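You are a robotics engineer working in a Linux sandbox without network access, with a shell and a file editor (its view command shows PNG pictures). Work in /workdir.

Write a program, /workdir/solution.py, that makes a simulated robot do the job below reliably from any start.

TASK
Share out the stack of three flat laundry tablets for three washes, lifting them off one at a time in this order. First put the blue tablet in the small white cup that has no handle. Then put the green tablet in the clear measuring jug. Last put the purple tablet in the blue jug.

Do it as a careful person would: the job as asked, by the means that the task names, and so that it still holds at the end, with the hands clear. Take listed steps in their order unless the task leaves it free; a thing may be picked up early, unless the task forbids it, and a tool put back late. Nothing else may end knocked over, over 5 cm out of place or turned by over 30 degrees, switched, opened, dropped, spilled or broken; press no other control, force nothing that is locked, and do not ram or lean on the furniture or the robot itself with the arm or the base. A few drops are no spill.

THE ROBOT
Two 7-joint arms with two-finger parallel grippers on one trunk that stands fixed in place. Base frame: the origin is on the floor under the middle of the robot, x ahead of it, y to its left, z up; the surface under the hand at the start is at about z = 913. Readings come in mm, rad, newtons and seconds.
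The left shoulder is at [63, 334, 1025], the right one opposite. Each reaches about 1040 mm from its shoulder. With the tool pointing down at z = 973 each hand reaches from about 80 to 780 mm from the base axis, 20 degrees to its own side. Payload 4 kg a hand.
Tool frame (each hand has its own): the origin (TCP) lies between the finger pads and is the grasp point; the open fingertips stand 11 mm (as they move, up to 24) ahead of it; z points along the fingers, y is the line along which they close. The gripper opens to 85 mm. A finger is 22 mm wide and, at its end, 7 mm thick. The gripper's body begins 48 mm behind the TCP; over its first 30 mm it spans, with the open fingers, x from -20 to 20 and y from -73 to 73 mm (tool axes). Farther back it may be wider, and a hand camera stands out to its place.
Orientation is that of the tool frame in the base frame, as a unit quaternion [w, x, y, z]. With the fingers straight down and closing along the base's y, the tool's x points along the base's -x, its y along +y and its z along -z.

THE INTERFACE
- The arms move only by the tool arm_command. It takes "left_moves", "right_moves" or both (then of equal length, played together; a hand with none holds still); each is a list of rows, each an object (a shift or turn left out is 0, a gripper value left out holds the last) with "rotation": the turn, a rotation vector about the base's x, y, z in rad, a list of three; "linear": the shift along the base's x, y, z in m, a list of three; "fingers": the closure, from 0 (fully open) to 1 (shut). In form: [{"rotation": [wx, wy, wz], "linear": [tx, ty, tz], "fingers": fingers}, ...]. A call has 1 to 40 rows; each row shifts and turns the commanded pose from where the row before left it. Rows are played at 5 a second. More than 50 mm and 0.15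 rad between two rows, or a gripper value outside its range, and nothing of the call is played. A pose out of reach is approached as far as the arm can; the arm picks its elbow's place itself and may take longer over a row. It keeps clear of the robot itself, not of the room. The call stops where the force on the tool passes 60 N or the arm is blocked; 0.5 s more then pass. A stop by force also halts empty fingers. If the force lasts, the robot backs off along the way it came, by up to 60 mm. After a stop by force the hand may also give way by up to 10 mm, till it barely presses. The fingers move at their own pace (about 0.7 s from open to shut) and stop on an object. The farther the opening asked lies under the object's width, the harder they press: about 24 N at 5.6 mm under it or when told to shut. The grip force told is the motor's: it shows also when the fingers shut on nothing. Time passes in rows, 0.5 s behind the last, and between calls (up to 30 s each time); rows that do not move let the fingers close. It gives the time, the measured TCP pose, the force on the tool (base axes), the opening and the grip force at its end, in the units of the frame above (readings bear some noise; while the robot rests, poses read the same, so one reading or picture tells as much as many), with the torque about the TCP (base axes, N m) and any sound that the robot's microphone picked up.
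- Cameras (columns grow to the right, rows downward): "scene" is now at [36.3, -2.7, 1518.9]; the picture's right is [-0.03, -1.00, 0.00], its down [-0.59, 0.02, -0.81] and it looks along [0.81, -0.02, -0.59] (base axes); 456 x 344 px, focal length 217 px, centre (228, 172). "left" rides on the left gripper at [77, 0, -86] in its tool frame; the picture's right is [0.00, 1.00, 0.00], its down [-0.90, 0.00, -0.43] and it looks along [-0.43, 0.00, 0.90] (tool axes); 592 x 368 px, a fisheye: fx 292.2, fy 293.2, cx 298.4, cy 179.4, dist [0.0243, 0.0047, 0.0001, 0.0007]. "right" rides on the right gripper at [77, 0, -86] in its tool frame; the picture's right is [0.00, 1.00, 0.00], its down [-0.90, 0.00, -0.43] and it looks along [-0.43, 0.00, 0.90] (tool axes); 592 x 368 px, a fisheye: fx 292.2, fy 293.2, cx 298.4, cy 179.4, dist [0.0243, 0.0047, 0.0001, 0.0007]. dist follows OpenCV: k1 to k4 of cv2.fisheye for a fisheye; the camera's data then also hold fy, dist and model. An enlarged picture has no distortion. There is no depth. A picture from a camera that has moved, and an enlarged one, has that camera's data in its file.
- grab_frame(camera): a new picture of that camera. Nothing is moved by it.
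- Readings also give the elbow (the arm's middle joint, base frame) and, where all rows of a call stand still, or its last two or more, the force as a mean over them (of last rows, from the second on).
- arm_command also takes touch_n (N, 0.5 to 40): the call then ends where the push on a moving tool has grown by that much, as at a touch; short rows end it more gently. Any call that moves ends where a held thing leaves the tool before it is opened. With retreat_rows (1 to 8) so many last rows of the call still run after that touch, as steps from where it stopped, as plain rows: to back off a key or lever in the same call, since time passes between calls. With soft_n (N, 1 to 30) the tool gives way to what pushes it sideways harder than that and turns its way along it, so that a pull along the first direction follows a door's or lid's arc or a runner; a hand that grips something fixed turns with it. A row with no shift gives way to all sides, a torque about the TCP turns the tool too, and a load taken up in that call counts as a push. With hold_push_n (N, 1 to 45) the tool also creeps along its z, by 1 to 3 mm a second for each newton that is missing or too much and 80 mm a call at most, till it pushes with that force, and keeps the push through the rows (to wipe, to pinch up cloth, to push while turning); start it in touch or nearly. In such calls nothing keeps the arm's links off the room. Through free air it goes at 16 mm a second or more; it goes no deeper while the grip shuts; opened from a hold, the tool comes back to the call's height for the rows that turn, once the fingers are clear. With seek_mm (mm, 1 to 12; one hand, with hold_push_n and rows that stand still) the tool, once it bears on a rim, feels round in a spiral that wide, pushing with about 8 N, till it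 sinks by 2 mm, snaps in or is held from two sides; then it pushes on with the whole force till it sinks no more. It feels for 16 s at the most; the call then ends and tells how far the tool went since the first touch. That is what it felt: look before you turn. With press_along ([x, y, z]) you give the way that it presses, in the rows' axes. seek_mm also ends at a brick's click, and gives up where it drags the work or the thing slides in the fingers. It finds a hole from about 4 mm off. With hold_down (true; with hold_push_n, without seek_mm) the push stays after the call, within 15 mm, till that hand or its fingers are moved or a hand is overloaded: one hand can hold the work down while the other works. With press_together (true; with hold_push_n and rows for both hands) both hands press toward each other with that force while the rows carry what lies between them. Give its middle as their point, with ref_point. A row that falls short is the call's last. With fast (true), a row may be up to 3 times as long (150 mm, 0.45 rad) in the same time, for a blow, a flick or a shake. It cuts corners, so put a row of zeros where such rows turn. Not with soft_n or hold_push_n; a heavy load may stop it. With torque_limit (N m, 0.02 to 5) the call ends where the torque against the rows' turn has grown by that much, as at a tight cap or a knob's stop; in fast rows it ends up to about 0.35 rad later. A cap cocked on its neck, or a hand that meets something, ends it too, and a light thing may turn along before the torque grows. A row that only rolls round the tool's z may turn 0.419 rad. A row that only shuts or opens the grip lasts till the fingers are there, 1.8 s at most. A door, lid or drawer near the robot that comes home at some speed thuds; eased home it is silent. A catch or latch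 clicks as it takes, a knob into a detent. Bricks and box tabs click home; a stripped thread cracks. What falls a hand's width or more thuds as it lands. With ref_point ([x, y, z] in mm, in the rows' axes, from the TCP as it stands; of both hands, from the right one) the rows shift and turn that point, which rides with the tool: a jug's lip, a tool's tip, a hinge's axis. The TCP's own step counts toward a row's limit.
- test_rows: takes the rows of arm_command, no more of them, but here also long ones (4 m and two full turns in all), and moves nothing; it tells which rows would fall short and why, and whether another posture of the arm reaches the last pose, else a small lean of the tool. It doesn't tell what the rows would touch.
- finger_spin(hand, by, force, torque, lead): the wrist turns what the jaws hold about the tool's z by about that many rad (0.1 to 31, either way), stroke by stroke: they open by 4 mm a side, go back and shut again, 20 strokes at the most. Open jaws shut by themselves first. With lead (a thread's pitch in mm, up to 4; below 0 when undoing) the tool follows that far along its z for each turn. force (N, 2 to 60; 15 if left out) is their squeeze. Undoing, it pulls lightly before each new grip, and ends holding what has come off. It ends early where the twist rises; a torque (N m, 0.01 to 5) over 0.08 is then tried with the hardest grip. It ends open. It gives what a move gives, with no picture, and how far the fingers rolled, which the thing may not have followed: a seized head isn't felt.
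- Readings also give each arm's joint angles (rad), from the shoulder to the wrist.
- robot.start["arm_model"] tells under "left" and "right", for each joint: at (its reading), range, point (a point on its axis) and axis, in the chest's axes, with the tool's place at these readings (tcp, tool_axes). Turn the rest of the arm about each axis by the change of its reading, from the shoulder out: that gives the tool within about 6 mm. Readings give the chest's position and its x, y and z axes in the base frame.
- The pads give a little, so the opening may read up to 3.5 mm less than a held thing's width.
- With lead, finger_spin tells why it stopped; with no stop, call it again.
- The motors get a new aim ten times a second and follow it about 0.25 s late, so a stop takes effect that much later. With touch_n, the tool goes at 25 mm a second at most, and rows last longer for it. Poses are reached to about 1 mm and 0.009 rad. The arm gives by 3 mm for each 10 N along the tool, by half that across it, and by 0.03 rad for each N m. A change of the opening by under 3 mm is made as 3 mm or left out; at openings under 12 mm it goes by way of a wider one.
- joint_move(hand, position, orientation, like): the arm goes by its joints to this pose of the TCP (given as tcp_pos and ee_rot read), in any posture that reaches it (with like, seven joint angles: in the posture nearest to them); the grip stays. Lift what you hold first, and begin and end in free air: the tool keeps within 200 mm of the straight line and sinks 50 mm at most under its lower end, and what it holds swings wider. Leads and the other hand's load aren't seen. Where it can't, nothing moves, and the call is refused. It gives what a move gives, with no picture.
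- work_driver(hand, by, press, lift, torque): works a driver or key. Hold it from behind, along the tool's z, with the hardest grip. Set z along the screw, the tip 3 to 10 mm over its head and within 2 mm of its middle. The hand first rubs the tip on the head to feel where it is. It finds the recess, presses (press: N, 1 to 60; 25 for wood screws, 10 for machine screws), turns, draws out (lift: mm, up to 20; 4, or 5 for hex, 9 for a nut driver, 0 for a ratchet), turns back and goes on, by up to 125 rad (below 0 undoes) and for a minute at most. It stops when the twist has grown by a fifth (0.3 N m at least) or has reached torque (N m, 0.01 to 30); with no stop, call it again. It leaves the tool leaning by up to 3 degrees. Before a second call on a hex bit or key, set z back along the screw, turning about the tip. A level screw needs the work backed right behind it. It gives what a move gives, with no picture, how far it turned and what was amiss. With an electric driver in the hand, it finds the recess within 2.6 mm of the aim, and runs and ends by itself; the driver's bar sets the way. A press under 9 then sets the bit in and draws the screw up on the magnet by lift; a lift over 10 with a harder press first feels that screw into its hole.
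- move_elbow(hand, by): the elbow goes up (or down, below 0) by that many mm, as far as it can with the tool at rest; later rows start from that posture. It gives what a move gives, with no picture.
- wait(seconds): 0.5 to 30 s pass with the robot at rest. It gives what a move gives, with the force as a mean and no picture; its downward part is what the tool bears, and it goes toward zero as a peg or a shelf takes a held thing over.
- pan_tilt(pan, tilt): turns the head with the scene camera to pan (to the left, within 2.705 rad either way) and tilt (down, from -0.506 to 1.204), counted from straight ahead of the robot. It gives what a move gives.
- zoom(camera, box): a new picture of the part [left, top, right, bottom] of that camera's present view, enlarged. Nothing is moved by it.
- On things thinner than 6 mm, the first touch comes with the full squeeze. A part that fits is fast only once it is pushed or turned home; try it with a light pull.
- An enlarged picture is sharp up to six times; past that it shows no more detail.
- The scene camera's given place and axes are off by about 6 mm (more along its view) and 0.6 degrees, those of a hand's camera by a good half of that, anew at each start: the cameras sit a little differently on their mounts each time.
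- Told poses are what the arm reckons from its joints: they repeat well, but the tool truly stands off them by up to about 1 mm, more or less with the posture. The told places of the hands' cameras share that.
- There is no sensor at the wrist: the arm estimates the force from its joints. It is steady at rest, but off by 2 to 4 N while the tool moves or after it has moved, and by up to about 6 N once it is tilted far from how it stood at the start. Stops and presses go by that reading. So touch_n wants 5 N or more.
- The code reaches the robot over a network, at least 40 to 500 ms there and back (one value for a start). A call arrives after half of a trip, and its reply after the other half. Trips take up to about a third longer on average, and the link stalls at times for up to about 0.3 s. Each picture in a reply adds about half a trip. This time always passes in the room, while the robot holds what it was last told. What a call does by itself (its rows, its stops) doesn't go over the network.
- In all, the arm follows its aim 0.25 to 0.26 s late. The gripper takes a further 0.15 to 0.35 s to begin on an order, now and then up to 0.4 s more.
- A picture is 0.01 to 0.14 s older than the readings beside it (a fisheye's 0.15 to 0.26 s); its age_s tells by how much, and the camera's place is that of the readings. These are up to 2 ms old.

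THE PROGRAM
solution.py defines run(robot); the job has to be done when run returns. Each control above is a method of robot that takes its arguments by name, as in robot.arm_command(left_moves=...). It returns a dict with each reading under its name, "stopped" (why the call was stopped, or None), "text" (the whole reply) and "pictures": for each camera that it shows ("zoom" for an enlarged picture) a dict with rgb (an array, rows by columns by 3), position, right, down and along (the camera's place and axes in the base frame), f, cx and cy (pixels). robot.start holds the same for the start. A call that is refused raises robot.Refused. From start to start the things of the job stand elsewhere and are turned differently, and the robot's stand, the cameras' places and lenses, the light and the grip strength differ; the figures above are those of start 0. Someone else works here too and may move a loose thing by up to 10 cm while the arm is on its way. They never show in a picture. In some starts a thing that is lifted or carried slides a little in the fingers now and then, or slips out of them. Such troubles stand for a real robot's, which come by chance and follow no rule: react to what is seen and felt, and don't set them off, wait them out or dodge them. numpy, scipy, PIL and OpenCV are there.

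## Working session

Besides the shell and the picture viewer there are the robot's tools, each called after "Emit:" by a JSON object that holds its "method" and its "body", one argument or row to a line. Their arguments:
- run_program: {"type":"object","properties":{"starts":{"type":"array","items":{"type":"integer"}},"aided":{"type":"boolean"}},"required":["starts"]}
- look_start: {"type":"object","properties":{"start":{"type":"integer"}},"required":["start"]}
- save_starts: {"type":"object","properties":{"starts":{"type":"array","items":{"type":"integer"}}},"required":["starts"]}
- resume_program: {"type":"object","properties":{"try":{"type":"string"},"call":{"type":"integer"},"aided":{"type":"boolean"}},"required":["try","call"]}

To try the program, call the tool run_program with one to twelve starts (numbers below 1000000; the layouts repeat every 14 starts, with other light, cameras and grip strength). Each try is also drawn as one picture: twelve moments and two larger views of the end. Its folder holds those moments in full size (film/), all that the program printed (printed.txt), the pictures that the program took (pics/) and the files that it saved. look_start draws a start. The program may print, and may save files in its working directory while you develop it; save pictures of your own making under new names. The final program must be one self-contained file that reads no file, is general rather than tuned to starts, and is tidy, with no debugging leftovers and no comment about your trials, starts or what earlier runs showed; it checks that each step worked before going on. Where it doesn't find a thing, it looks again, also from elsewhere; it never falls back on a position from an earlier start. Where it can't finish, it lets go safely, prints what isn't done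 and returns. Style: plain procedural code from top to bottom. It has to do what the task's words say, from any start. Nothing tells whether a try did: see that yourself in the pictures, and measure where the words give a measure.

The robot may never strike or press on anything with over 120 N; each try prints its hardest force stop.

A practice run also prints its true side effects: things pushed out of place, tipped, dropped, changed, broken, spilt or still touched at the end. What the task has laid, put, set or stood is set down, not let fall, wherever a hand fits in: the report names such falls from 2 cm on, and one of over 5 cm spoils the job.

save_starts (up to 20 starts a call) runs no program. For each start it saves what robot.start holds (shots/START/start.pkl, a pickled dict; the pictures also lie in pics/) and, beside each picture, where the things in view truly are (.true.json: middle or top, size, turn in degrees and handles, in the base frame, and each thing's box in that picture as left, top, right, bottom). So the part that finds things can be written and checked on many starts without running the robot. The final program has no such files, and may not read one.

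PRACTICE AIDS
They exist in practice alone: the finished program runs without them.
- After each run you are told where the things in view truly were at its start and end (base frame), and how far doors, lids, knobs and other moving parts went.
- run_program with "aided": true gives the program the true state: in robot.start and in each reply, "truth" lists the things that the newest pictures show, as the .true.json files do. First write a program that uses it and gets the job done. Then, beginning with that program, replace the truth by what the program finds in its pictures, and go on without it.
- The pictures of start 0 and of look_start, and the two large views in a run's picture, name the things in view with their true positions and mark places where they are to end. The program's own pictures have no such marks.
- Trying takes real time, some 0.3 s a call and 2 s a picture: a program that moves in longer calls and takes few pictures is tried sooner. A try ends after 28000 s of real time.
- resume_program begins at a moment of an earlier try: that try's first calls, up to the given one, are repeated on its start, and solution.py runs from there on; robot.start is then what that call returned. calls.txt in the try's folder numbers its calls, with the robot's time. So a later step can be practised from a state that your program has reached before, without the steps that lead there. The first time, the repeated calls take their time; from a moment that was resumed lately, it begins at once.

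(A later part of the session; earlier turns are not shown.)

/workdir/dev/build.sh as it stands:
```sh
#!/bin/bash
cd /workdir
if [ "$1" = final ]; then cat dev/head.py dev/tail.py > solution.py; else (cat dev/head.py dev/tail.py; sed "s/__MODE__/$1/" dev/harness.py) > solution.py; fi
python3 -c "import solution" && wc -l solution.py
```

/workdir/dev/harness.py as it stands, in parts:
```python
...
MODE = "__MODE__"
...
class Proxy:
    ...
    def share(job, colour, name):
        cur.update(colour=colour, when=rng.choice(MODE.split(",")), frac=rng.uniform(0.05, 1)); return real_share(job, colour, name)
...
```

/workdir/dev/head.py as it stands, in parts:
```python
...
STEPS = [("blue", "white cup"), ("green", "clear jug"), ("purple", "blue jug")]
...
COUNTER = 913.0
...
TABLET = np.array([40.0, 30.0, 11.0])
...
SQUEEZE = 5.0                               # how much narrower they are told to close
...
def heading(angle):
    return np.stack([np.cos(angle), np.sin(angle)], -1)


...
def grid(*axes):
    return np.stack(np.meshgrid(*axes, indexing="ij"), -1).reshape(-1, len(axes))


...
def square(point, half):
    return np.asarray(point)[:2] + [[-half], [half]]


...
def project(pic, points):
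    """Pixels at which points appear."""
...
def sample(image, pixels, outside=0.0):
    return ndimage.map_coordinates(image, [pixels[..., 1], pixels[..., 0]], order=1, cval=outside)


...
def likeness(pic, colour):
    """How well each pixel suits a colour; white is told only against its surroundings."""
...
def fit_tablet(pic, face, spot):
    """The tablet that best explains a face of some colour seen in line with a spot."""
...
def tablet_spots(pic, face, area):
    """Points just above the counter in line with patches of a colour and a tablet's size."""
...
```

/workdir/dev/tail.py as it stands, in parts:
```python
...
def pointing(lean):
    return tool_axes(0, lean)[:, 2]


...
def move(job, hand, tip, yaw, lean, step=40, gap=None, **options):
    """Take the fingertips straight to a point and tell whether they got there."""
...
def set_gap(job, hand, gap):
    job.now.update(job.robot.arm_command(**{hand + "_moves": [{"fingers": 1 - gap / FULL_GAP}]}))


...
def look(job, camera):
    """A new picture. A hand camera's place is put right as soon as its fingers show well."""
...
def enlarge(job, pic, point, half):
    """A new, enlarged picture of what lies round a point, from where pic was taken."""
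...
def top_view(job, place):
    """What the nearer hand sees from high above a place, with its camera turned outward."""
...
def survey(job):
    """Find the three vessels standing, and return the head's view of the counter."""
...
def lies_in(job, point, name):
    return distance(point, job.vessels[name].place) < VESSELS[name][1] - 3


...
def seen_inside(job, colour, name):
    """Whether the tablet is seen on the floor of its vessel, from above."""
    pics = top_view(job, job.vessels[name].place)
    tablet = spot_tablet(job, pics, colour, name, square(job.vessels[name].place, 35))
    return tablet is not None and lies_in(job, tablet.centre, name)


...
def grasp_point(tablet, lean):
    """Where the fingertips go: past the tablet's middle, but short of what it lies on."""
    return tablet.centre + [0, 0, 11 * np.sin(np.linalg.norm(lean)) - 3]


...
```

```bash
cd /workdir && cat dev/tail.py
```

```text
# ---------------------------------------------------------------- moving the hands

def shoulder(hand):
    return np.array([63.0, 334.0 * SIDE[hand], 1025.0])


def bearing(hand, point):
    return np.angle((point - shoulder(hand))[:2] @ [1, 1j])


def tool_axes(yaw, lean):
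    """The tool pointing down, turned by yaw, its fingers then swung by a level vector."""
    turn = Rotation.from_rotvec([lean[1], -lean[0], 0]) * Rotation.from_euler("z", yaw)
    return turn.as_matrix() * [-1, 1, -1]


def pointing(lean):
    return tool_axes(0, lean)[:, 2]


def measured_tool(job, hand):
    axes = Rotation.from_quat(np.roll(job.now[hand + "_ee_rot"], -1)).as_matrix()
    return np.array(job.now[hand + "_tcp_pos"]), axes


def measured_pose(job, hand):
    """Fingertips, yaw and lean of a hand; the yaw counts the way that the wrist can turn."""
    tcp, axes = measured_tool(job, hand)
    lean = axes[:2, 2] / np.sinc(np.arccos(min(-axes[2, 2], 1)) / np.pi)
    yaw = np.arctan2(*(axes[:, 1] @ tool_axes(0, lean))[:2])
    yaw = SIDE[hand] * ((SIDE[hand] * yaw + 1.9) % (2 * np.pi) - 1.9)
    return tcp + FINGERTIP * axes[:, 2], yaw, lean


def in_reach(hand, tip, lean, back=0.0):
    return np.linalg.norm(tip - (WRIST + back) * pointing(lean) - shoulder(hand)) < REACH


def reaching_lean(hand, tip, lean, back=0.0):
    """The lean, made as much greater as the hand needs to get to a point or back from it."""
    leans = lean + np.arange(0, 1, 0.02)[:, None] * heading(bearing(hand, tip))
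    return next((more for more in leans if in_reach(hand, tip, more, back)), leans[-1])


def move(job, hand, tip, yaw, lean, step=40, gap=None, **options):
    """Take the fingertips straight to a point and tell whether they got there."""
    start = np.hstack(measured_pose(job, hand))
    goal = np.hstack([tip, yaw, reaching_lean(hand, tip, lean)])
    shift, turn = np.linalg.norm((goal - start).reshape(2, 3), axis=1)
    count = min(int(max(shift / step, turn / 0.125)) + 1, 40)
    tcp, axes = measured_tool(job, hand)
    rows = []
    for pose in np.linspace(start, goal, count + 1)[1:]:
        next_axes = tool_axes(pose[3], pose[4:])
        next_tcp = pose[:3] - FINGERTIP * next_axes[:, 2]
        rows.append({"linear": ((next_tcp - tcp) / 1000).tolist(),
                     "rotation": Rotation.from_matrix(next_axes @ axes.T).as_rotvec().tolist()})
        tcp, axes = next_tcp, next_axes
    if gap is not None:
        rows[0]["fingers"] = 1 - gap / FULL_GAP
    job.now.update(job.robot.arm_command(**{hand + "_moves": rows}, **options))
    return not job.now["stopped"] and np.linalg.norm(measured_pose(job, hand)[0] - tip) < 5


def set_gap(job, hand, gap):
    job.now.update(job.robot.arm_command(**{hand + "_moves": [{"fingers": 1 - gap / FULL_GAP}]}))


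def above(tip, lean):
    """The point at carrying height from which the fingers point at a lower one."""
    axis = pointing(lean)
    return tip + axis * min((CARRY_LEVEL - tip[2]) / axis[2], 0)


def draw_back(job, hand):
    """Draw a lowered hand back along its fingers to carrying height, gently at first."""
    for rise, step in ((30, 10), (np.inf, 30), (np.inf, 30)):
        tip, yaw, lean = measured_pose(job, hand)
        if tip[2] > CARRY_LEVEL - 10:
            return
        way = above(tip, lean) - tip
        move(job, hand, tip + way * min(rise / way[2], 1), yaw, lean, step)
    if measured_pose(job, hand)[0][2] < CARRY_LEVEL - 10:
        raise Unfinished(f"the {hand} hand cannot be raised")


def travel(job, hand, tip, yaw, lean, gap=None):
    """Go to a point at carrying height or higher, over all that stands in between."""
    draw_back(job, hand)
    if tip[2] >= HIGH_LEVEL:
        here, *turn = measured_pose(job, hand)
        if here[2] < HIGH_LEVEL - 50:
            nearer = here[:2] - 60 * heading(bearing(hand, here))
            move(job, hand, np.append(nearer, HIGH_LEVEL), *turn)
    return move(job, hand, tip, yaw, lean, 30 if job.load else 40, gap)


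def park(job, hand):
    """Take a hand clear of the counter and out of the head camera's way."""
    tip = np.array([250.0, 320.0 * SIDE[hand], HIGH_LEVEL])
    if np.linalg.norm(measured_pose(job, hand)[0] - tip) > 20:
        travel(job, hand, tip, 0.45 * SIDE[hand], np.zeros(2))


def holding(job):
    """Whether the fingers are still kept apart by the tablet that they took."""
    if job.load and job.now[job.load.hand + "_finger_gap"] < job.load.width - SQUEEZE + 2:
        print("The tablet has slipped out of the fingers.")
        job.load, job.astray = None, True
    return job.load is not None


# ---------------------------------------------------------------- looking

def look(job, camera):
    """A new picture. A hand camera's place is put right as soon as its fingers show well."""
    pic = dict(job.robot.grab_frame(camera=camera)["pictures"][camera], name=camera, shift=0.0)
    if camera in SIDE:
        tcp, axes = measured_tool(job, camera)
        if camera not in job.mounts:
            error, support = mount_error(pic, tcp, axes, job.now[camera + "_finger_gap"])
            if support > 1.8:
                job.mounts[camera] = error
        pic["shift"] = axes @ job.mounts.get(camera, np.zeros(3))
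        pic["position"] = pic["position"] + pic["shift"]
    return pic


def enlarge(job, pic, point, half):
    """A new, enlarged picture of what lies round a point, from where pic was taken."""
    whole = pic.get("whole", pic)
    size = np.array(whole["rgb"].shape[1::-1])
    extent = whole["f"] * half / np.linalg.norm(point - whole["position"]) * size / size[1]
    extent = np.minimum(extent, size / 2)
    middle = np.clip(project(whole, point), extent, size - extent)
    box = np.r_[middle - extent, middle + extent].tolist()
    close = job.robot.zoom(camera=whole["name"], box=box)["pictures"]["zoom"]
    return dict(close, position=close["position"] + whole["shift"], whole=whole)


def head_view(job):
    """The two halves of the counter as the head sees them, with the hands out of the way."""
    for hand in SIDE:
        park(job, hand)
    whole = look(job, "scene")
    return [enlarge(job, whole, np.array([600.0, y, COUNTER + 27]), 310) for y in (210, -210)]


def top_view(job, place):
    """What the nearer hand sees from high above a place, with its camera turned outward."""
    hand = min(SIDE, key=lambda side: distance(shoulder(side), place))
    if job.load:
        hand = job.load.hand
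    for other in SIDE.keys() - {hand}:
        park(job, other)
    tip = np.append(place, HIGH_LEVEL)
    outward = heading(bearing(hand, tip))
    yaw, lean = bearing(hand, tip) + SIDE[hand] * np.pi, 0.35 * outward
    for _ in range(3):
        lean = reaching_lean(hand, tip, lean)
        tip[:2] = place - 20 * outward - (tool_axes(yaw, lean) @ CAMERA)[:2]
    travel(job, hand, tip, yaw, lean, None if job.load else 55)
    return look_round(job, hand, place)


def look_round(job, hand, point):
    """A hand's picture, by which the vessels close to a point are also placed more exactly."""
    pic = look(job, hand)
    for name, vessel in job.vessels.items():
        if distance(vessel.place, point) < 130:
            follow_vessel(job, pic, name, 25)
    return [pic]


def further_views(job):
    """Views from above of each vessel, with what hides behind it, and of the whole counter."""
    places = [vessel.place for vessel in job.vessels.values()]
    for place in places + list(grid([700, 450], [200, -50, -300]).astype(float)):
        yield top_view(job, place)


def note_vessels(job, pics):
    """Note the vessels that the pictures show, each told by the shape that suits it best."""
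    found, tried = {}, []
    for pic in pics:
        for spot in vessel_spots(pic):
            if len(found) == len(VESSELS) or any(distance(spot, old) < 30 for old in tried):
                continue
            tried.append(spot)
            close = enlarge(job, pic, np.append(spot, COUNTER + 60), 120)
            places = patch(square(spot, 25), 2.5).reshape(-1, 2)
            fits = {name: fit_vessel(close, name, places) for name in VESSELS}
            name = max(fits, key=lambda shape: fits[shape][1])
            place, support = fits[name]
            if support > max(0.45, found[name].support if name in found else 0):
                found[name] = SimpleNamespace(place=place, support=support,
                                              handle=handle_direction(close, name, place))
    job.vessels.update(found)
    return found.keys()


def survey(job):
    """Find the three vessels standing, and return the head's view of the counter."""
    pics = head_view(job)
    missing = VESSELS.keys() - note_vessels(job, pics)
    if not missing:
        return pics
    for view in further_views(job):
        missing -= note_vessels(job, view)
        if not missing:
            return head_view(job)
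    raise Unfinished("not found standing: " + ", ".join(sorted(missing)))


def follow_vessel(job, pic, name, span):
    """Find a vessel again near its last place; return how far it is from there, if seen."""
    vessel = job.vessels[name]
    places = patch(square(vessel.place, span), 2.5).reshape(-1, 2)
    for other in job.vessels.keys() - {name}:
        places = places[distance(places, job.vessels[other].place) > 60]
    place, support = fit_vessel(pic, name, places)
    if support < 0.3:
        return None
    shift, vessel.place = distance(place, vessel.place), place
    return shift


def vessel_clearance(job, points):
    """How far some points stay from the vessels and their handles."""
    gaps = []
    for name, vessel in job.vessels.items():
        rim, foot, height, out = VESSELS[name]
        offset, rise = points[:, :2] - vessel.place, points[:, 2] - COUNTER
        wall = np.linalg.norm(offset, axis=1) - np.interp(rise, [0, height], [foot, rim])
        along = np.clip(offset @ vessel.handle, 0, rim + out - 6)
        handle = distance(offset, along[:, None] * vessel.handle) - 6
        side = np.minimum(wall, np.maximum(handle, 28 - rise))
        gaps.append(np.maximum(side, rise - height).min())
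    return min(gaps)


def tablet_clearance(tablets, points):
    """How far some points stay from tablets and from what lies beneath them."""
    gaps = [np.inf]
    for tablet in tablets:
        raised = np.c_[points[:, :2], np.maximum(points[:, 2], tablet.centre[2])]
        gaps.append((abs((raised - tablet.centre) @ tablet.axes) - TABLET / 2).max(1).min())
    return min(gaps)


def lies_in(job, point, name):
    return distance(point, job.vessels[name].place) < VESSELS[name][1] - 3


def tablets_showing(job, pics, face, area, blockers=(), name=None):
    """Tablets with a face of some colour in plain view, or inside the named vessel."""
    tried = []
    for pic in pics:
        for spot in tablet_spots(pic, face, area):
            sight = np.linspace(spot, pic["position"], 200)
            hidden = min(vessel_clearance(job, sight), tablet_clearance(blockers, sight)) < 0
            inside = name is not None and lies_in(job, spot, name)
            if (inside or not hidden) and all(distance(spot, old) > 15 for old in tried):
                tried.append(spot)
                yield fit_tablet(enlarge(job, pic, spot, 80), face, spot)


def spot_tablet(job, pics, colour, name, area):
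    """The tablet of a colour or, failing that, one that has turned white side up."""
    job.others = [tablet for other in HUES if other != colour
                  for tablet in tablets_showing(job, pics, other, area) if tablet.quality > 0.4]
    for face, blockers, least in ((colour, (), 0.5), ("white", job.others, 0.7)):
        for tablet in tablets_showing(job, pics, face, area, blockers, name):
            if tablet.quality > least:
                return tablet
    return None


def seen_inside(job, colour, name):
    """Whether the tablet is seen on the floor of its vessel, from above."""
    pics = top_view(job, job.vessels[name].place)
    tablet = spot_tablet(job, pics, colour, name, square(job.vessels[name].place, 35))
    return tablet is not None and lies_in(job, tablet.centre, name)


# ---------------------------------------------------------------- taking a tablet

def hand_points(gap):
    """Points all over a hand, from its fingertips in tool axes, and along its way down."""
    boxes = np.r_[np.add(FINGER_BOXES, [0, 0, gap / 2, gap / 2, 0, 0]), BODY_BOXES]
    half = np.concatenate([grid(*np.linspace(box[::2], box[1::2], 5).T) for box in boxes])
    hand = np.r_[half * [1, 1, -1], half * [1, -1, -1]]
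    return np.concatenate([hand - [0, 0, back] for back in (0, 35, 70, 105)])


def grasp_point(tablet, lean):
    """Where the fingertips go: past the tablet's middle, but short of what it lies on."""
    return tablet.centre + [0, 0, 11 * np.sin(np.linalg.norm(lean)) - 3]


def plan_grasp(job, tablet, name, hands):
    """The handiest way to pinch a tablet that stays clear of the other things."""
    rim = np.append(job.vessels[name].place, COUNTER + VESSELS[name][2])
    grasps = []
    for axis in np.flatnonzero(abs(tablet.axes[2]) < 0.1):
        width = TABLET[axis]
        points = hand_points(width + PLAY)
        across = np.arctan2(-tablet.axes[0, axis], tablet.axes[1, axis])
        for hand in hands:
            ahead = bearing(hand, tablet.centre)
            stretch = np.linalg.norm(reaching_lean(hand, rim, np.zeros(2), 80))
            for half_turn, tilt in grid([0, np.pi], np.radians(np.arange(-40, 41, 8))):
                turn = (SIDE[hand] * (across + half_turn - ahead)) % (2 * np.pi)
                yaw = ahead + SIDE[hand] * turn
                lean = tilt * heading(yaw)
                tip = grasp_point(tablet, lean)
                if not (0.14 < turn < 3.5 and stretch < 0.75 and in_reach(hand, tip, lean)):
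                    continue
                body = tip + points @ tool_axes(yaw, lean).T
                room = vessel_clearance(job, body)
                cost = (distance(shoulder(hand), rim) / 1000 + abs(tilt) + turn / 30 + width / 25
                        + max(20 - room, 0) / 6
                        + max(2 - tablet_clearance(job.others, body), 0) / 2)
                if room > -3:
                    grasps.append(SimpleNamespace(hand=hand, axis=axis, width=width, tip=tip,
                                                  yaw=yaw, lean=lean, cost=cost))
    return min(grasps, key=lambda grasp: grasp.cost, default=None)


def hover(job, tablet, colour, name):
    """Line a hand up over the tablet until its camera agrees; return tablet and grasp."""
    grasp = plan_grasp(job, tablet, name, SIDE)
    if grasp is None:
        hand = min(SIDE, key=lambda side: distance(shoulder(side), tablet.centre))
        grasp = SimpleNamespace(hand=hand, width=TABLET[1], tip=tablet.centre, lean=np.zeros(2),
                                yaw=bearing(hand, tablet.centre) + SIDE[hand] * np.pi / 2)
    for _ in range(5):
        hand, aimed = grasp.hand, grasp
        for other in SIDE.keys() - {hand}:
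            park(job, other)
        travel(job, hand, above(grasp.tip, grasp.lean), grasp.yaw, grasp.lean, grasp.width + PLAY)
        pics = look_round(job, hand, grasp.tip)
        tablet = spot_tablet(job, pics, colour, None, square(grasp.tip, 130))
        grasp = tablet and plan_grasp(job, tablet, name, SIDE)
        if grasp is None:
            break
        if (grasp.hand == hand and grasp.width == aimed.width and abs(grasp.yaw - aimed.yaw) < 0.3
                and distance(above(grasp.tip, grasp.lean), above(aimed.tip, aimed.lean)) < 30):
            return tablet, grasp
    return None, None


def pick_up(job, tablet, colour, name):
    """Lift the tablet. It is looked at again on the way down and just before the pinch."""
    tablet, grasp = hover(job, tablet, colour, name)
    if grasp is None:
        return
    hand, yaw, lean = grasp.hand, grasp.yaw, grasp.lean
    for back, step, slack, options in ((35, 30, 16, {}), (0, 5, 6, {"touch_n": 8})):
        tip = grasp_point(tablet, lean)
        arrived = move(job, hand, tip - back * pointing(lean), yaw, lean, step, **options)
        seen = fit_tablet(look(job, hand), tablet.face, tablet.centre + 3 * tablet.axes[:, 2])
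        if not arrived or seen.quality < 0.25 or np.linalg.norm(seen.centre - tablet.centre) > slack:
            return
        tablet = seen
    set_gap(job, hand, grasp.width - SQUEEZE)
    if abs(job.now[hand + "_finger_gap"] - grasp.width) > 3:
        set_gap(job, hand, grasp.width + PLAY)
        return
    job.load = SimpleNamespace(hand=hand, width=grasp.width, tip=tip, yaw=yaw, lean=lean)
    draw_back(job, hand)


# ---------------------------------------------------------------- putting it in its vessel

def lower_into(job, name):
    """Bring the held tablet inside a vessel's rim, finding the rim anew at each stage."""
    hand = job.load.hand
    radius, _, height, _ = VESSELS[name]
    # The fingers widen above their tips, so the room beside them sets how deep they go.
    depth = np.interp(radius - job.load.width / 2, [17, 22, 28], [4, 14, 22])
    draw_back(job, hand)
    for rise, step, slack, options in ((72, 30, 200, {}), (30, 15, 8, {}),
                                       (-depth, 5, 8, {"touch_n": 8})):
        rim = np.append(job.vessels[name].place, COUNTER + height)
        ahead = bearing(hand, rim)
        lean = reaching_lean(hand, rim, 0.2 * heading(ahead), 80)
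        tip = rim + pointing(lean) * rise / pointing(lean)[2]
        arrived = move(job, hand, tip, ahead + 0.17 * SIDE[hand], lean, step, **options)
        if not (holding(job) and arrived):
            return False
        shift = follow_vessel(job, look(job, hand), name, 120)
        if shift is None or shift > slack:
            return False
    return True


def let_go(job):
    hand, width, job.load = job.load.hand, job.load.width, None
    set_gap(job, hand, width + 4.5)
    draw_back(job, hand)


def put_in(job, name):
    """Let the held tablet go inside a vessel, and tell whether it came to that."""
    for _ in range(3):
        if holding(job) and lower_into(job, name):
            let_go(job)
            return True
    holding(job)
    return False


def put_back(job):
    """Set the held tablet down where it was taken."""
    load = job.load
    travel(job, load.hand, above(load.tip, load.lean), load.yaw, load.lean)
    move(job, load.hand, load.tip - 25 * pointing(load.lean), load.yaw, load.lean, 30, touch_n=8)
    move(job, load.hand, load.tip, load.yaw, load.lean, 5, touch_n=8)
    let_go(job)


# ---------------------------------------------------------------- the job

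def search(job, pics, colour, name):
    """Look for a tablet in the head's view, then from above wherever it might hide."""
    tablet = spot_tablet(job, pics, colour, name, WORK_AREA)
    if tablet is not None:
        return tablet
    for view in further_views(job):
        tablet = spot_tablet(job, view, colour, name, WORK_AREA)
        if tablet is not None:
            return tablet
    raise Unfinished(f"the {colour} tablet is not to be found on the counter")


def share_out(job, colour, name):
    """Get one tablet into its vessel, starting afresh whenever a step has not worked."""
    for _ in range(TRIES):
        pics = survey(job)
        if not holding(job):
            tablet = search(job, pics, colour, name)
            if lies_in(job, tablet.centre, name):
                return
            pick_up(job, tablet, colour, name)
        job.astray = False
        released = put_in(job, name)
        if (released or job.astray) and seen_inside(job, colour, name):
            return
        # A vessel can be too dark to see into: then it must do that the tablet lies nowhere else.
        if released and spot_tablet(job, survey(job), colour, None, WORK_AREA) is None:
            return
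    raise Unfinished(f"the {colour} tablet could not be brought to the {name}")


def run(robot):
    job = SimpleNamespace(robot=robot, now=dict(robot.start), mounts={}, vessels={},
                          others=[], load=None, astray=False)
    to_do = list(STEPS)
    try:
        job.now.update(robot.pan_tilt(pan=0.0, tilt=0.8))
        while to_do:
            share_out(job, *to_do[0])
            print("The %s tablet is in the %s." % to_do.pop(0))
        survey(job)
    except (Unfinished, robot.Refused) as trouble:
        print("Stopped:", trouble)
        for step in to_do:
            print("Not done: the %s tablet into the %s." % step)
        try:
            if holding(job):
                put_back(job)
            for hand in SIDE:
                park(job, hand)
        except (Unfinished, robot.Refused) as trouble:
            print("The hands could not be taken clear:", trouble)
```

```bash
cd /workdir && cat dev/harness.py dev/brief.py dev/show.py dev/tops.py; ls runs | head -100
```

```text
# ======== practice harness (not part of the solution) ========
import pickle, time
LOG = []; TRACE = []
MODE = "__MODE__"
_run = run
def _r(v):
    if isinstance(v, SimpleNamespace): return "{" + " ".join(f"{k}={_r(x)}" for k, x in vars(v).items() if k != "axes") + (" up=%s x=%s" % (_r(v.axes[2]), _r(v.axes[:2, 0])) if hasattr(v, "axes") else "") + "}"
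    if isinstance(v, np.ndarray): return str(v.round(2 if abs(v).max(initial=0) < 8 else 1).tolist()) if v.size < 9 else "arr"
    if isinstance(v, (float, np.floating)): return "%.2f" % v
    if isinstance(v, (tuple, list)): return "(" + ",".join(_r(x) for x in v) + ")"
    if isinstance(v, dict): return "pic%s" % v.get("i", "") if "rgb" in v else "dict"
    return str(v)
def _wrap(name):
    f = globals()[name]
    def g(*a, **k):
        out = f(*a, **k)
        args = [x for x in a if not (isinstance(x, SimpleNamespace) and hasattr(x, "robot"))]
        if name in ("look", "enlarge"):
            out["i"] = len(LOG); LOG.append(dict(pic={k: v for k, v in out.items() if k != "whole"}, truth=STATE.truth, now={k: v for k, v in a[0].now.items() if k not in ("pictures", "truth", "text", "arm_model")}, vessels={n: dict(vars(v)) for n, v in a[0].vessels.items()}, call=STATE.calls))
        if name == "fit_tablet": LOG[a[0]["i"]].setdefault("fits", []).append((a[1], a[2], dict(vars(out))))
        extra = ""
        if name in ("move", "set_gap"): extra = " gap %s stop %s at %s elbow %s" % (a[0].now[a[1] + "_finger_gap"], a[0].now["stopped"], _r(measured_pose(a[0], a[1])[0]), a[0].now[a[1] + "_elbow"])
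        TRACE.append("%d %s%s -> %s%s" % (STATE.calls, name, _r(args), _r(out), extra))
        return out
    globals()[name] = g
STATE = SimpleNamespace(truth=None, calls=0)
for _n in "look enlarge fit_tablet fit_vessel mount_error move set_gap plan_grasp follow_vessel seen_inside put_in search spot_tablet".split(): _wrap(_n)
class Proxy:
    def __init__(self, robot):
        self._robot = robot; self.start = robot.start; self.Refused = robot.Refused
    def __getattr__(self, name):
        def call(**k):
            STATE.calls += 1; r = getattr(self._robot, name)(**k); STATE.truth = r.get("truth"); return r
        return call
def _inject(seed):
    """Open the fingers once per tablet at some point of the carry, as a slip would."""
    rng = np.random.default_rng(seed); inner = move; done = set(); real_share = share_out; cur = {}
    def share(job, colour, name):
        cur.update(colour=colour, when=rng.choice(MODE.split(",")), frac=rng.uniform(0.05, 1)); return real_share(job, colour, name)
    def mv(job, hand, tip, yaw, lean, step=40, gap=None, **options):
        if job.load and cur["colour"] not in done:
            here, y0, l0 = measured_pose(job, hand); w = cur["when"]; f = cur["frac"]
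            far = distance(here, tip) > 90
            if (w == "lift" and here[2] > 940 and not far) or (w in ("carry", "rim") and far) or (w in ("lean", "edge") and not far):
                done.add(cur["colour"])
                if w == "rim": f = 1 - rng.uniform(15, 70) / distance(here, tip)
                at = here + (tip - here) * f
                if w == "lean":
                    inner(job, hand, here + [0, 0, 6], y0, l0, 5); a = rng.uniform(0, 6.28); at = here + [*(heading(a) * [25, 20]), 6]; f = 0
                inner(job, hand, at, y0 + (yaw - y0) * f, l0 + (lean - l0) * f, step)
                set_gap(job, hand, job.load.width + 8); job.robot.wait(seconds=0.5)
                if w == "lean": inner(job, hand, at + [0, 0, 30], y0, l0, 10)
                set_gap(job, hand, job.load.width - SQUEEZE); print(" [dropped %s: %s at %s]" % (cur["colour"], w, at.round()))
                return False
        return inner(job, hand, tip, yaw, lean, step, gap, **options)
    globals().update(move=mv, share_out=share)
def run(robot):
    if MODE != "none": _inject(int(robot.start["pictures"]["scene"]["rgb"].sum()))
    try: _run(Proxy(robot))
    finally:
        pickle.dump(LOG, open("log.pkl", "wb")); open("trace.txt", "w").write("\n".join(TRACE))
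import sys,re
for f in sys.argv[1:]:
    print('==',f)
    for l in open(f+'/trace.txt'):
        l=l.rstrip(); n,rest=l.split(' ',1); name=rest.split('(')[0]; out=rest.split(' -> ',1)[1]
        if name=='plan_grasp': print(n,'plan',re.sub(r'axis=\d |tip=\[.*?\] ','',out),'|',re.search(r'face=\w+ centre=\[.*?\] quality=\S+ up=\[.*?\]',rest).group(0))
        elif name=='move' and out.startswith('False'): print(l[:260])
        elif name in('seen_inside',): print(n,rest)
        elif name=='search': print(n,'search',out[:60])
        elif name=='set_gap': print(n,rest.split(' -> ')[0],out.split(' ')[2])
import sys,pickle; sys.path.insert(0,'/workdir/dev')
from head import *; from mont import mont
def draw(e,crop=None,size=440):
    pic=e['pic']; im=pic['rgb'][...,::-1].copy(); o=np.zeros(2); 
    if crop and e.get('fits'):
        c=project(pic,e['fits'][0][2]['centre']); w=int(crop*pic['f']/np.linalg.norm(e['fits'][0][2]['centre']-pic['position'])); c=c.astype(int); o=c-w
        im=cv2.copyMakeBorder(im,2*w,2*w,2*w,2*w,0)[max(0,c[1]+w):c[1]+3*w,max(0,c[0]+w):c[0]+3*w]
    s=size/max(im.shape[:2]); im=cv2.resize(im,None,fx=s,fy=s,interpolation=cv2.INTER_CUBIC if s>1 else cv2.INTER_AREA)
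    txt='%d'%e['call']
    for face,spot,f in e.get('fits',[]):
        P=((project(pic,f['centre']+(grid([-1,1],[-1,1],[-1,1])*TABLET/2)@f['axes'].T)-o+.5)*s).astype(int)
        for a in range(8):
            for b in (1,2,4):
                if a&b==0: cv2.line(im,tuple(P[a]),tuple(P[a|b]),(0,0,255),1)
        txt+=' %s %.2f z%.0f t%.0f'%(face,f['quality'],f['centre'][2],np.degrees(np.arccos(min(1,f['axes'][2,2]))))
    cv2.putText(im,txt,(4,18),0,.55,(0,255,255),2); return im
if __name__=='__main__':
    ims=[]
    for a in sys.argv[1:]:
        d,calls=a.split(':'); L=pickle.load(open('/workdir/runs/'+d+'/log.pkl','rb'))
        for c in calls.split(','):
            lo,hi=(map(int,c.split('-')) if '-' in c else (int(c),int(c)))
            for e in L:
                if lo<=e['call']<=hi: ims.append(draw(e,60)); print(e['call'],[(t['centre'],t['yaw'],t['tilt']) for t in e['truth'] or [] if t['name']=='laundry tablet'],[(f['centre'].round(1).tolist(),f['axes'][2].round(2).tolist()) for _,_,f in e.get('fits',[])])
    mont(ims,'/workdir/view/a.png',4,440,440)
import sys,pickle,glob,re; sys.path.insert(0,'/workdir/dev')
from show import *
ims=[]
for d in sorted(sum((glob.glob('/workdir/runs/'+a) for a in sys.argv[2:]),[])):
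    L=pickle.load(open(d+'/log.pkl','rb')); last=None
    for l in open(d+'/trace.txt'):
        m=re.match(r'\d+ look\((left|right)\) -> pic(\d+)',l)
        if m: last=int(m.group(2))
        m=re.match(r'\d+ seen_inside\((\w+),(.*)\) -> (\w+)',l)
        if m and (m.group(1) in sys.argv[1] or ('F' in sys.argv[1] and m.group(3)=='False')):
            e=L[last]; v=e['vessels'][m.group(2)]['place']; T=[t for t in e['truth'] or [] if t['name']=='laundry tablet' and distance(t['centre'],v)<45]
            if e['truth'] and not T: continue
            z=[x for x in L[last+1:last+3] if x.get('fits') and 'dist' not in x['pic'] and x['call']<=int(l.split()[0]) and distance(x['fits'][0][1],v)<45]
            e2=z[0] if z else dict(e,fits=[('none',0,dict(centre=np.append(v,920),axes=np.eye(3),quality=0))])
            e2=dict(e2,pic=dict(e2['pic'],rgb=(255*(e2['pic']['rgb']/255)**0.6).astype(np.uint8)))
            im=draw(e2,55,300); cv2.putText(im,'%s %s %s'%(d[-3:],m.group(3),[t['tilt'] for t in T]),(4,290),0,.55,(0,255,0),2); ims.append(im)
            lab=lab_colours(e2['pic'],1); c=project(e2['pic'],e2['fits'][0][2]['centre']+[0,0,4]).astype(int); print(d[-3:],m.group(3),lab[c[1],c[0]].round(),end='; ')
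mont(ims[:30],'/workdir/view/a.png',6,300,300)
002_start8
003_start12
004_start0
004_start10
004_start11
004_start12
005_start1
005_start13
005_start2
005_start3
005_start4
005_start5
005_start6
005_start7
005_start8
005_start9
006_start100
006_start101
006_start102
006_start103
009_start300
009_start301
010_start310
010_start311
010_start312
010_start313
010_start314
010_start315
```

```bash
cd /workdir && python3 dev/tops.py blue '009*' '010*' && cat dev/mont.py dev/data.py
```

```text
300 True [ 20.   1. -17.]; 301 False [ 13.   5. -16.]; 310 False [ 12.   2. -13.]; 311 False [32. -0.  2.]; 312 False [ 14.   1. -11.]; 313 False [ 16.   2. -15.]; 314 True [ 25.  -0. -14.]; 315 False [ 14.   3. -15.]; import sys,cv2,numpy as np,os
def mont(files,out,cols=3,w=592,h=368):
    ims=[]
    for f in files:
        im=cv2.imread(f) if isinstance(f,str) else f
        s=min(w/im.shape[1],h/im.shape[0]); im=cv2.resize(im,None,fx=s,fy=s,interpolation=cv2.INTER_AREA if s<1 else cv2.INTER_CUBIC)
        c=np.zeros((h,w,3),np.uint8); c[:min(h,im.shape[0]),:min(w,im.shape[1])]=im[:h,:w]
        if isinstance(f,str): cv2.putText(c,os.path.basename(f)[:-4],(4,16),0,0.5,(0,0,255),1)
        ims.append(c)
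    while len(ims)%cols: ims.append(np.zeros_like(ims[0]))
    cv2.imwrite(out,np.vstack([np.hstack(ims[i:i+cols]) for i in range(0,len(ims),cols)]))
if __name__=='__main__':
    mont(sys.argv[3:],sys.argv[1],int(sys.argv[2]))
import pickle,glob,numpy as np
from scipy.spatial.transform import Rotation
NAMES={'dosing cup':'white cup','measuring jug':'clear jug','catch jug':'blue jug'}
def logs(pat='runs/00[45]_*'):
    for f in sorted(glob.glob('/workdir/'+pat+'/log.pkl')):
        yield f.split('/')[-2],pickle.load(open(f,'rb'))
def vtruth(e):
    o={}
    for t in e['truth']:
        if t['name'] in NAMES:
            a=np.radians(t['yaw']); k=0 if t['name']=='dosing cup' else 20
            o[NAMES[t['name']]]=(np.array(t['centre'][:2])-k*np.array([np.cos(a),np.sin(a)]),a)
    return o
def tablets(e): return [t for t in e['truth'] if t['name']=='laundry tablet']
def toolpose(e):
    h=e['cam']; w,x,y,z=e['now'][h+'_ee_rot']
    return np.array(e['now'][h+'_tcp_pos']),Rotation.from_quat([x,y,z,w]).as_matrix(),e['now'][h+'_finger_gap']
```

View /workdir/view/a.png

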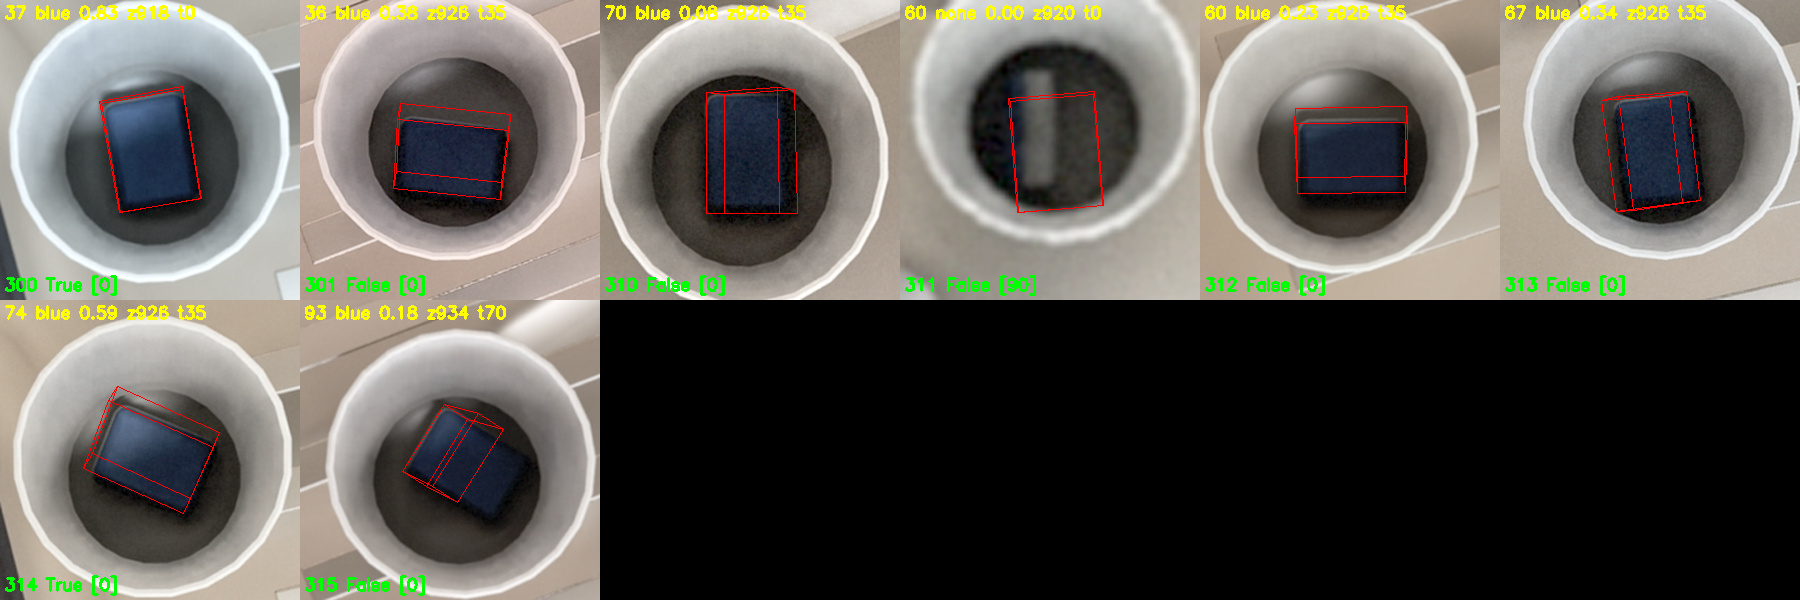

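```bash
cd /workdir && cp dev/tail.py dev/tail_v1.py && cp dev/head.py dev/head_v1.py && python3 - <<'E'
s=open('dev/tail.py').read()
old=s[s.index('def seen_inside'):s.index('# ---------------------------------------------------------------- taking a tablet')]
new='''def seen_inside(job, colour, name):
    """Whether the floor of a vessel, seen from above, shows the tablet's colour or white side."""
    (pic,) = top_view(job, job.vessels[name].place)
    floor = np.append(job.vessels[name].place, COUNTER + TABLET[2])
    close = enlarge(job, pic, floor, 60)
    points = floor + grid(*[np.arange(-40, 41)] * 2, [0])
    pixels = project(close, points[lies_in(job, points, name)])
    if (sample(likeness(close, colour), pixels) > 0.5).sum() > 100:
        return True
    whites = [fit_tablet(close, "white", spot)
              for spot in tablet_spots(close, "white", square(floor, 26))]
    return any(white.quality > 0.5 and lies_in(job, white.centre, name) for white in whites)


'''
s=s.replace(old,new)
old=s[s.index('    for back, step, slack, options in ((35, 30, 16'):s.index('    set_gap(job, hand, grasp.width - SQUEEZE)')]
new='''    for back, step, options in [(35, 30, {})] + 3 * [(0, 5, {"touch_n": 8})]:
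        tip = grasp_point(tablet, lean)
        arrived = move(job, hand, tip - back * pointing(lean), yaw, lean, step, **options)
        seen = fit_tablet(look(job, hand), tablet.face, tablet.centre + 3 * tablet.axes[:, 2])
        shift, tablet = np.linalg.norm(seen.centre - tablet.centre), seen
        if not arrived or tablet.quality < 0.25 or shift > 16:
            return
        if back == 0 and shift < 6:
            break
    else:
        return
'''
s=s.replace(old,new)
open('dev/tail.py','w').write(s)
h=open('dev/harness.py').read()
h=h.replace('''            if (w == "lift" and''','''            if w == "over" and options.get("touch_n"):
                done.add(cur["colour"]); a = rng.uniform(0, 6.28); at = here + [*(heading(a) * rng.uniform(0, 22)), rng.uniform(0, 40)]
                inner(job, hand, at, y0, l0 + heading(rng.uniform(0, 6.28)) * rng.uniform(0, 0.3), 15)
                set_gap(job, hand, job.load.width + 8); job.robot.wait(seconds=0.5); set_gap(job, hand, job.load.width - SQUEEZE)
                print(" [dropped %s: over at %s]" % (cur["colour"], at.round())); return False
            if (w == "lift" and''')
h=h.replace('''    def share(job, colour, name):
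''','''    def share(job, colour, name):
        if "over" in MODE and not job.vessels:
            survey(job)
            for c, n in STEPS: print(" [empty %s: %s]" % (n, seen_inside(job, c, n)))
''')
open('dev/harness.py','w').write(h)
E
dev/build.sh over
```

```text
863 solution.py
```

Emit:
{"method": "run_program", "body": {
  "starts": [320,321,322,323,324,325],
  "aided": true
}}

```text
start 320: the program ran to its end; ended at 283 s after 226 calls; force stops 0; side effects: none; picture: runs/011_start320/film.png
truly, at the start (base frame, mm): laundry tablet middle [480.0, -30.0, 940.0], turned 180.0 degrees; dosing cup middle [703.0, 300.0, 972.0], turned -170.0 degrees; laundry tablet middle [480.0, -30.0, 929.0], turned 180.0 degrees; measuring jug middle [768.0, -19.0, 968.0], turned -39.0 degrees; laundry tablet middle [480.0, -30.0, 918.0], turned 180.0 degrees; catch jug middle [488.0, -389.0, 973.0], turned 156.0 degrees; cold tap handle middle [724.0, 240.0, 1038.0], turned to 0.0 degrees (shut 0.0, open 180.0)
truly, at the end (base frame, mm): dosing cup middle [701.0, 297.0, 972.0], turned -168.0 degrees; laundry tablet middle [741.0, -29.0, 937.0], turned -113.0 degrees; measuring jug middle [765.0, -22.0, 968.0], turned -37.0 degrees; laundry tablet middle [514.0, -399.0, 922.0], turned 45.0 degrees; catch jug middle [487.0, -389.0, 973.0], turned 156.0 degrees
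truly, parts that move: cold tap handle turns from 0 (shut) to 180 (open) degrees: 0 at the start, 0 to 0 on the way, -0 at the end; stain remover trigger turns from 0 (shut) to 24 (open) degrees: -0 at the start, -0 to -0 on the way, -0 at the end; hot tap handle turns from 0 (shut) to 180 (open) degrees: 0 at the start, 0 to 0 on the way, 0 at the end; detergent drawer slides from 0 (shut) to 150 (open) mm: 0 at the start, 0 to 0 on the way, 0 at the end; washer programme dial turns from 0 (shut) to 300 (open) degrees: 0 at the start, 0 to 0 on the way, 0 at the end
 [empty white cup: False]
 [empty clear jug: False]
 [empty blue jug: False]
 [dropped blue: over at [ 693.  300. 1088.]]
The tablet has slipped out of the fingers.
The blue tablet is in the white cup.
 [dropped green: over at [7.410e+02 1.000e+00 1.079e+03]]
The tablet has slipped out of the fingers.
The green tablet is in the clear jug.
 [dropped purple: over at [ 505. -397. 1078.]]
The tablet has slipped out of the fingers.
Stopped: the purple tablet is not to be found on the counter
Not done: the purple tablet into the blue jug.

start 321: the program ran to its end; ended at 181 s after 151 calls; force stops 0; side effects: none; picture: runs/011_start321/film.png
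truly, at the start (base frame, mm): laundry tablet middle [530.0, 20.0, 940.0], turned 180.0 degrees; dosing cup middle [648.0, 149.0, 972.0], turned 72.0 degrees; laundry tablet middle [530.0, 20.0, 929.0], turned 180.0 degrees; measuring jug middle [826.0, 93.0, 968.0], turned -111.0 degrees; laundry tablet middle [530.0, 20.0, 918.0], turned 180.0 degrees; catch jug middle [674.0, -166.0, 973.0], turned -138.0 degrees
truly, at the end (base frame, mm): dosing cup middle [634.0, 151.0, 972.0], turned 88.0 degrees; laundry tablet middle [530.0, 20.0, 929.0], turned 180.0 degrees; measuring jug middle [826.0, 93.0, 968.0], turned -111.0 degrees; laundry tablet middle [530.0, 20.0, 918.0], turned 180.0 degrees; catch jug middle [674.0, -166.0, 973.0], turned -138.0 degrees
truly, parts that move: cold tap handle turns from 0 (shut) to 180 (open) degrees: 0 at the start, 0 to 0 on the way, 0 at the end; hot tap handle turns from 0 (shut) to 180 (open) degrees: 0 at the start, 0 to 0 on the way, 0 at the end; stain remover trigger turns from 0 (shut) to 24 (open) degrees: -0 at the start, -0 to -0 on the way, -0 at the end; detergent drawer slides from 0 (shut) to 150 (open) mm: 0 at the start, 0 to 0 on the way, 0 at the end
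 [empty white cup: False]
 [empty clear jug: False]
 [empty blue jug: False]
 [dropped blue: over at [ 648.  134. 1094.]]
The tablet has slipped out of the fingers.
Stopped: the blue tablet is not to be found on the counter
Not done: the blue tablet into the white cup.
Not done: the green tablet into the clear jug.
Not done: the purple tablet into the blue jug.

start 322: the program ran to its end; ended at 750 s after 539 calls; force stops 0; side effects: stain spray was pushed out of place; picture: runs/011_start322/film.png
truly, at the start (base frame, mm): laundry tablet middle [530.0, 20.0, 940.0], turned 180.0 degrees; dosing cup middle [850.0, 248.0, 972.0], turned 180.0 degrees; laundry tablet middle [530.0, 20.0, 929.0], turned 180.0 degrees; measuring jug middle [771.0, 10.0, 968.0], turned -154.0 degrees; laundry tablet middle [530.0, 20.0, 918.0], turned 180.0 degrees; catch jug middle [789.0, -205.0, 973.0], turned -36.0 degrees
truly, at the end (base frame, mm): dosing cup middle [850.0, 250.0, 972.0], turned -180.0 degrees; laundry tablet middle [792.0, 14.0, 932.0], turned 109.0 degrees; measuring jug middle [771.0, 10.0, 968.0], turned -153.0 degrees; laundry tablet middle [781.0, -193.0, 922.0], turned -7.0 degrees; catch jug middle [790.0, -205.0, 973.0], turned -36.0 degrees
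truly, parts that move: stain remover trigger turns from 0 (shut) to 24 (open) degrees: -0 at the start, -0 to -0 on the way, -0 at the end; cold tap handle turns from 0 (shut) to 180 (open) degrees: 0 at the start, 0 to 0 on the way, 0 at the end; hot tap handle turns from 0 (shut) to 180 (open) degrees: 0 at the start, 0 to 0 on the way, 0 at the end; detergent drawer slides from 0 (shut) to 150 (open) mm: 0 at the start, 0 to 0 on the way, 0 at the end; washer spin speed button slides from 0 (shut) to 3 (open) mm: -0 at the start, -0 to -0 on the way, -0 at the end; washer extra rinse button slides from 0 (shut) to 3 (open) mm: -0 at the start, -0 to -0 on the way, -0 at the end
 [empty white cup: False]
 [empty clear jug: False]
 [empty blue jug: False]
 [dropped blue: over at [ 844.  257. 1067.]]
The tablet has slipped out of the fingers.
The blue tablet is in the white cup.
 [dropped green: over at [ 768.   29. 1092.]]
The tablet has slipped out of the fingers.
The green tablet is in the clear jug.
 [dropped purple: over at [ 764. -185. 1087.]]
The tablet has slipped out of the fingers.
Stopped: the purple tablet is not to be found on the counter
Not done: the purple tablet into the blue jug.

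start 323: the program ran to its end; ended at 333 s after 363 calls; force stops 0; side effects: dosing cup was pushed out of place; picture: runs/011_start323/film.png
truly, at the start (base frame, mm): laundry tablet middle [480.0, 20.0, 940.0], turned 180.0 degrees; dosing cup middle [576.0, 209.0, 972.0], turned -77.0 degrees; laundry tablet middle [480.0, 20.0, 929.0], turned 180.0 degrees; measuring jug middle [707.0, 79.0, 968.0], turned 90.0 degrees; laundry tablet middle [480.0, 20.0, 918.0], turned 180.0 degrees; catch jug middle [686.0, -308.0, 973.0], turned -65.0 degrees; cold tap handle middle [724.0, 290.0, 1038.0], turned to 0.0 degrees (shut 0.0, open 180.0)
truly, at the end (base frame, mm): dosing cup middle [588.0, 213.0, 972.0], turned -110.0 degrees; laundry tablet middle [715.0, 63.0, 922.0], turned 76.0 degrees; measuring jug middle [708.0, 74.0, 968.0], turned 91.0 degrees; laundry tablet middle [480.0, 20.0, 918.0], turned 180.0 degrees; catch jug middle [686.0, -308.0, 973.0], turned -65.0 degrees
truly, parts that move: cold tap handle turns from 0 (shut) to 180 (open) degrees: 0 at the start, 0 to 0 on the way, 0 at the end; stain remover trigger turns from 0 (shut) to 24 (open) degrees: -0 at the start, -0 to -0 on the way, -0 at the end; hot tap handle turns from 0 (shut) to 180 (open) degrees: 0 at the start, 0 to 0 on the way, 0 at the end; detergent drawer slides from 0 (shut) to 150 (open) mm: 0 at the start, 0 to 0 on the way, 0 at the end; washer spin speed button slides from 0 (shut) to 3 (open) mm: -0 at the start, -0 to -0 on the way, -0 at the end; washer extra rinse button slides from 0 (shut) to 3 (open) mm: -0 at the start, -0 to -0 on the way, -0 at the end; washer start button slides from 0 (shut) to 3 (open) mm: -0 at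 the start, -0 to -0 on the way, -0 at the end
 [empty white cup: False]
 [empty clear jug: False]
 [empty blue jug: False]
 [dropped blue: over at [ 564.  209. 1064.]]
The tablet has slipped out of the fingers.
The blue tablet is in the white cup.
 [dropped green: over at [ 704.   78. 1056.]]
The tablet has slipped out of the fingers.
Stopped: the green tablet could not be brought to the clear jug
Not done: the green tablet into the clear jug.
Not done: the purple tablet into the blue jug.

start 324: the program ran to its end; ended at 220 s after 163 calls; force stops 0; side effects: none; picture: runs/011_start324/film.png
truly, at the start (base frame, mm): laundry tablet middle [480.0, 20.0, 940.0], turned 180.0 degrees; dosing cup middle [779.0, 35.0, 972.0], turned 80.0 degrees; laundry tablet middle [480.0, 20.0, 929.0], turned 180.0 degrees; measuring jug middle [552.0, 156.0, 968.0], turned 175.0 degrees; laundry tablet middle [480.0, 20.0, 918.0], turned 180.0 degrees; catch jug middle [568.0, -319.0, 973.0], turned 39.0 degrees; cold tap handle middle [724.0, 290.0, 1038.0], turned to 0.0 degrees (shut 0.0, open 180.0)
truly, at the end (base frame, mm): dosing cup middle [787.0, 34.0, 972.0], turned 107.0 degrees; laundry tablet middle [480.0, 20.0, 929.0], turned 180.0 degrees; measuring jug middle [552.0, 156.0, 968.0], turned 175.0 degrees; laundry tablet middle [480.0, 20.0, 918.0], turned 180.0 degrees; catch jug middle [568.0, -319.0, 973.0], turned 39.0 degrees
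truly, parts that move: cold tap handle turns from 0 (shut) to 180 (open) degrees: 0 at the start, 0 to 0 on the way, 0 at the end; stain remover trigger turns from 0 (shut) to 24 (open) degrees: -0 at the start, -0 to -0 on the way, -0 at the end; hot tap handle turns from 0 (shut) to 180 (open) degrees: 0 at the start, 0 to 0 on the way, 0 at the end; detergent drawer slides from 0 (shut) to 150 (open) mm: 0 at the start, 0 to 0 on the way, 0 at the end; washer spin speed button slides from 0 (shut) to 3 (open) mm: -0 at the start, -0 to -0 on the way, -0 at the end; washer extra rinse button slides from 0 (shut) to 3 (open) mm: -0 at the start, -0 to -0 on the way, -0 at the end
 [empty white cup: False]
 [empty clear jug: False]
 [empty blue jug: False]
 [dropped blue: over at [ 759.   34. 1096.]]
The tablet has slipped out of the fingers.
Stopped: the blue tablet is not to be found on the counter
Not done: the blue tablet into the white cup.
Not done: the green tablet into the clear jug.
Not done: the purple tablet into the blue jug.

start 325: the program ran to its end; ended at 232 s after 158 calls; force stops 0; side effects: dosing cup tipped; dosing cup was pushed out of place; picture: runs/011_start325/film.png
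truly, at the start (base frame, mm): laundry tablet middle [530.0, 70.0, 940.0], turned 180.0 degrees; dosing cup middle [835.0, 272.0, 972.0], turned -68.0 degrees; laundry tablet middle [530.0, 70.0, 929.0], turned 180.0 degrees; measuring jug middle [791.0, -121.0, 968.0], turned 129.0 degrees; laundry tablet middle [530.0, 70.0, 918.0], turned 180.0 degrees; catch jug middle [728.0, 101.0, 973.0], turned 110.0 degrees
truly, at the end (base frame, mm): dosing cup middle [857.0, 214.0, 948.0], turned -141.0 degrees; laundry tablet middle [530.0, 70.0, 929.0], turned 180.0 degrees; measuring jug middle [791.0, -121.0, 968.0], turned 129.0 degrees; laundry tablet middle [530.0, 70.0, 918.0], turned 180.0 degrees; catch jug middle [728.0, 101.0, 973.0], turned 110.0 degrees
truly, parts that move: stain remover trigger turns from 0 (shut) to 24 (open) degrees: -0 at the start, -0 to -0 on the way, -0 at the end; cold tap handle turns from 0 (shut) to 180 (open) degrees: 0 at the start, 0 to 0 on the way, 0 at the end; hot tap handle turns from 0 (shut) to 180 (open) degrees: 0 at the start, 0 to 0 on the way, 0 at the end; detergent drawer slides from 0 (shut) to 150 (open) mm: 0 at the start, 0 to 0 on the way, 0 at the end
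 [empty white cup: False]
 [empty clear jug: False]
 [empty blue jug: False]
 [dropped blue: over at [ 813.  288. 1100.]]
The tablet has slipped out of the fingers.
Stopped: the blue tablet is not to be found on the counter
Not done: the blue tablet into the white cup.
Not done: the green tablet into the clear jug.
Not done: the purple tablet into the blue jug.
```

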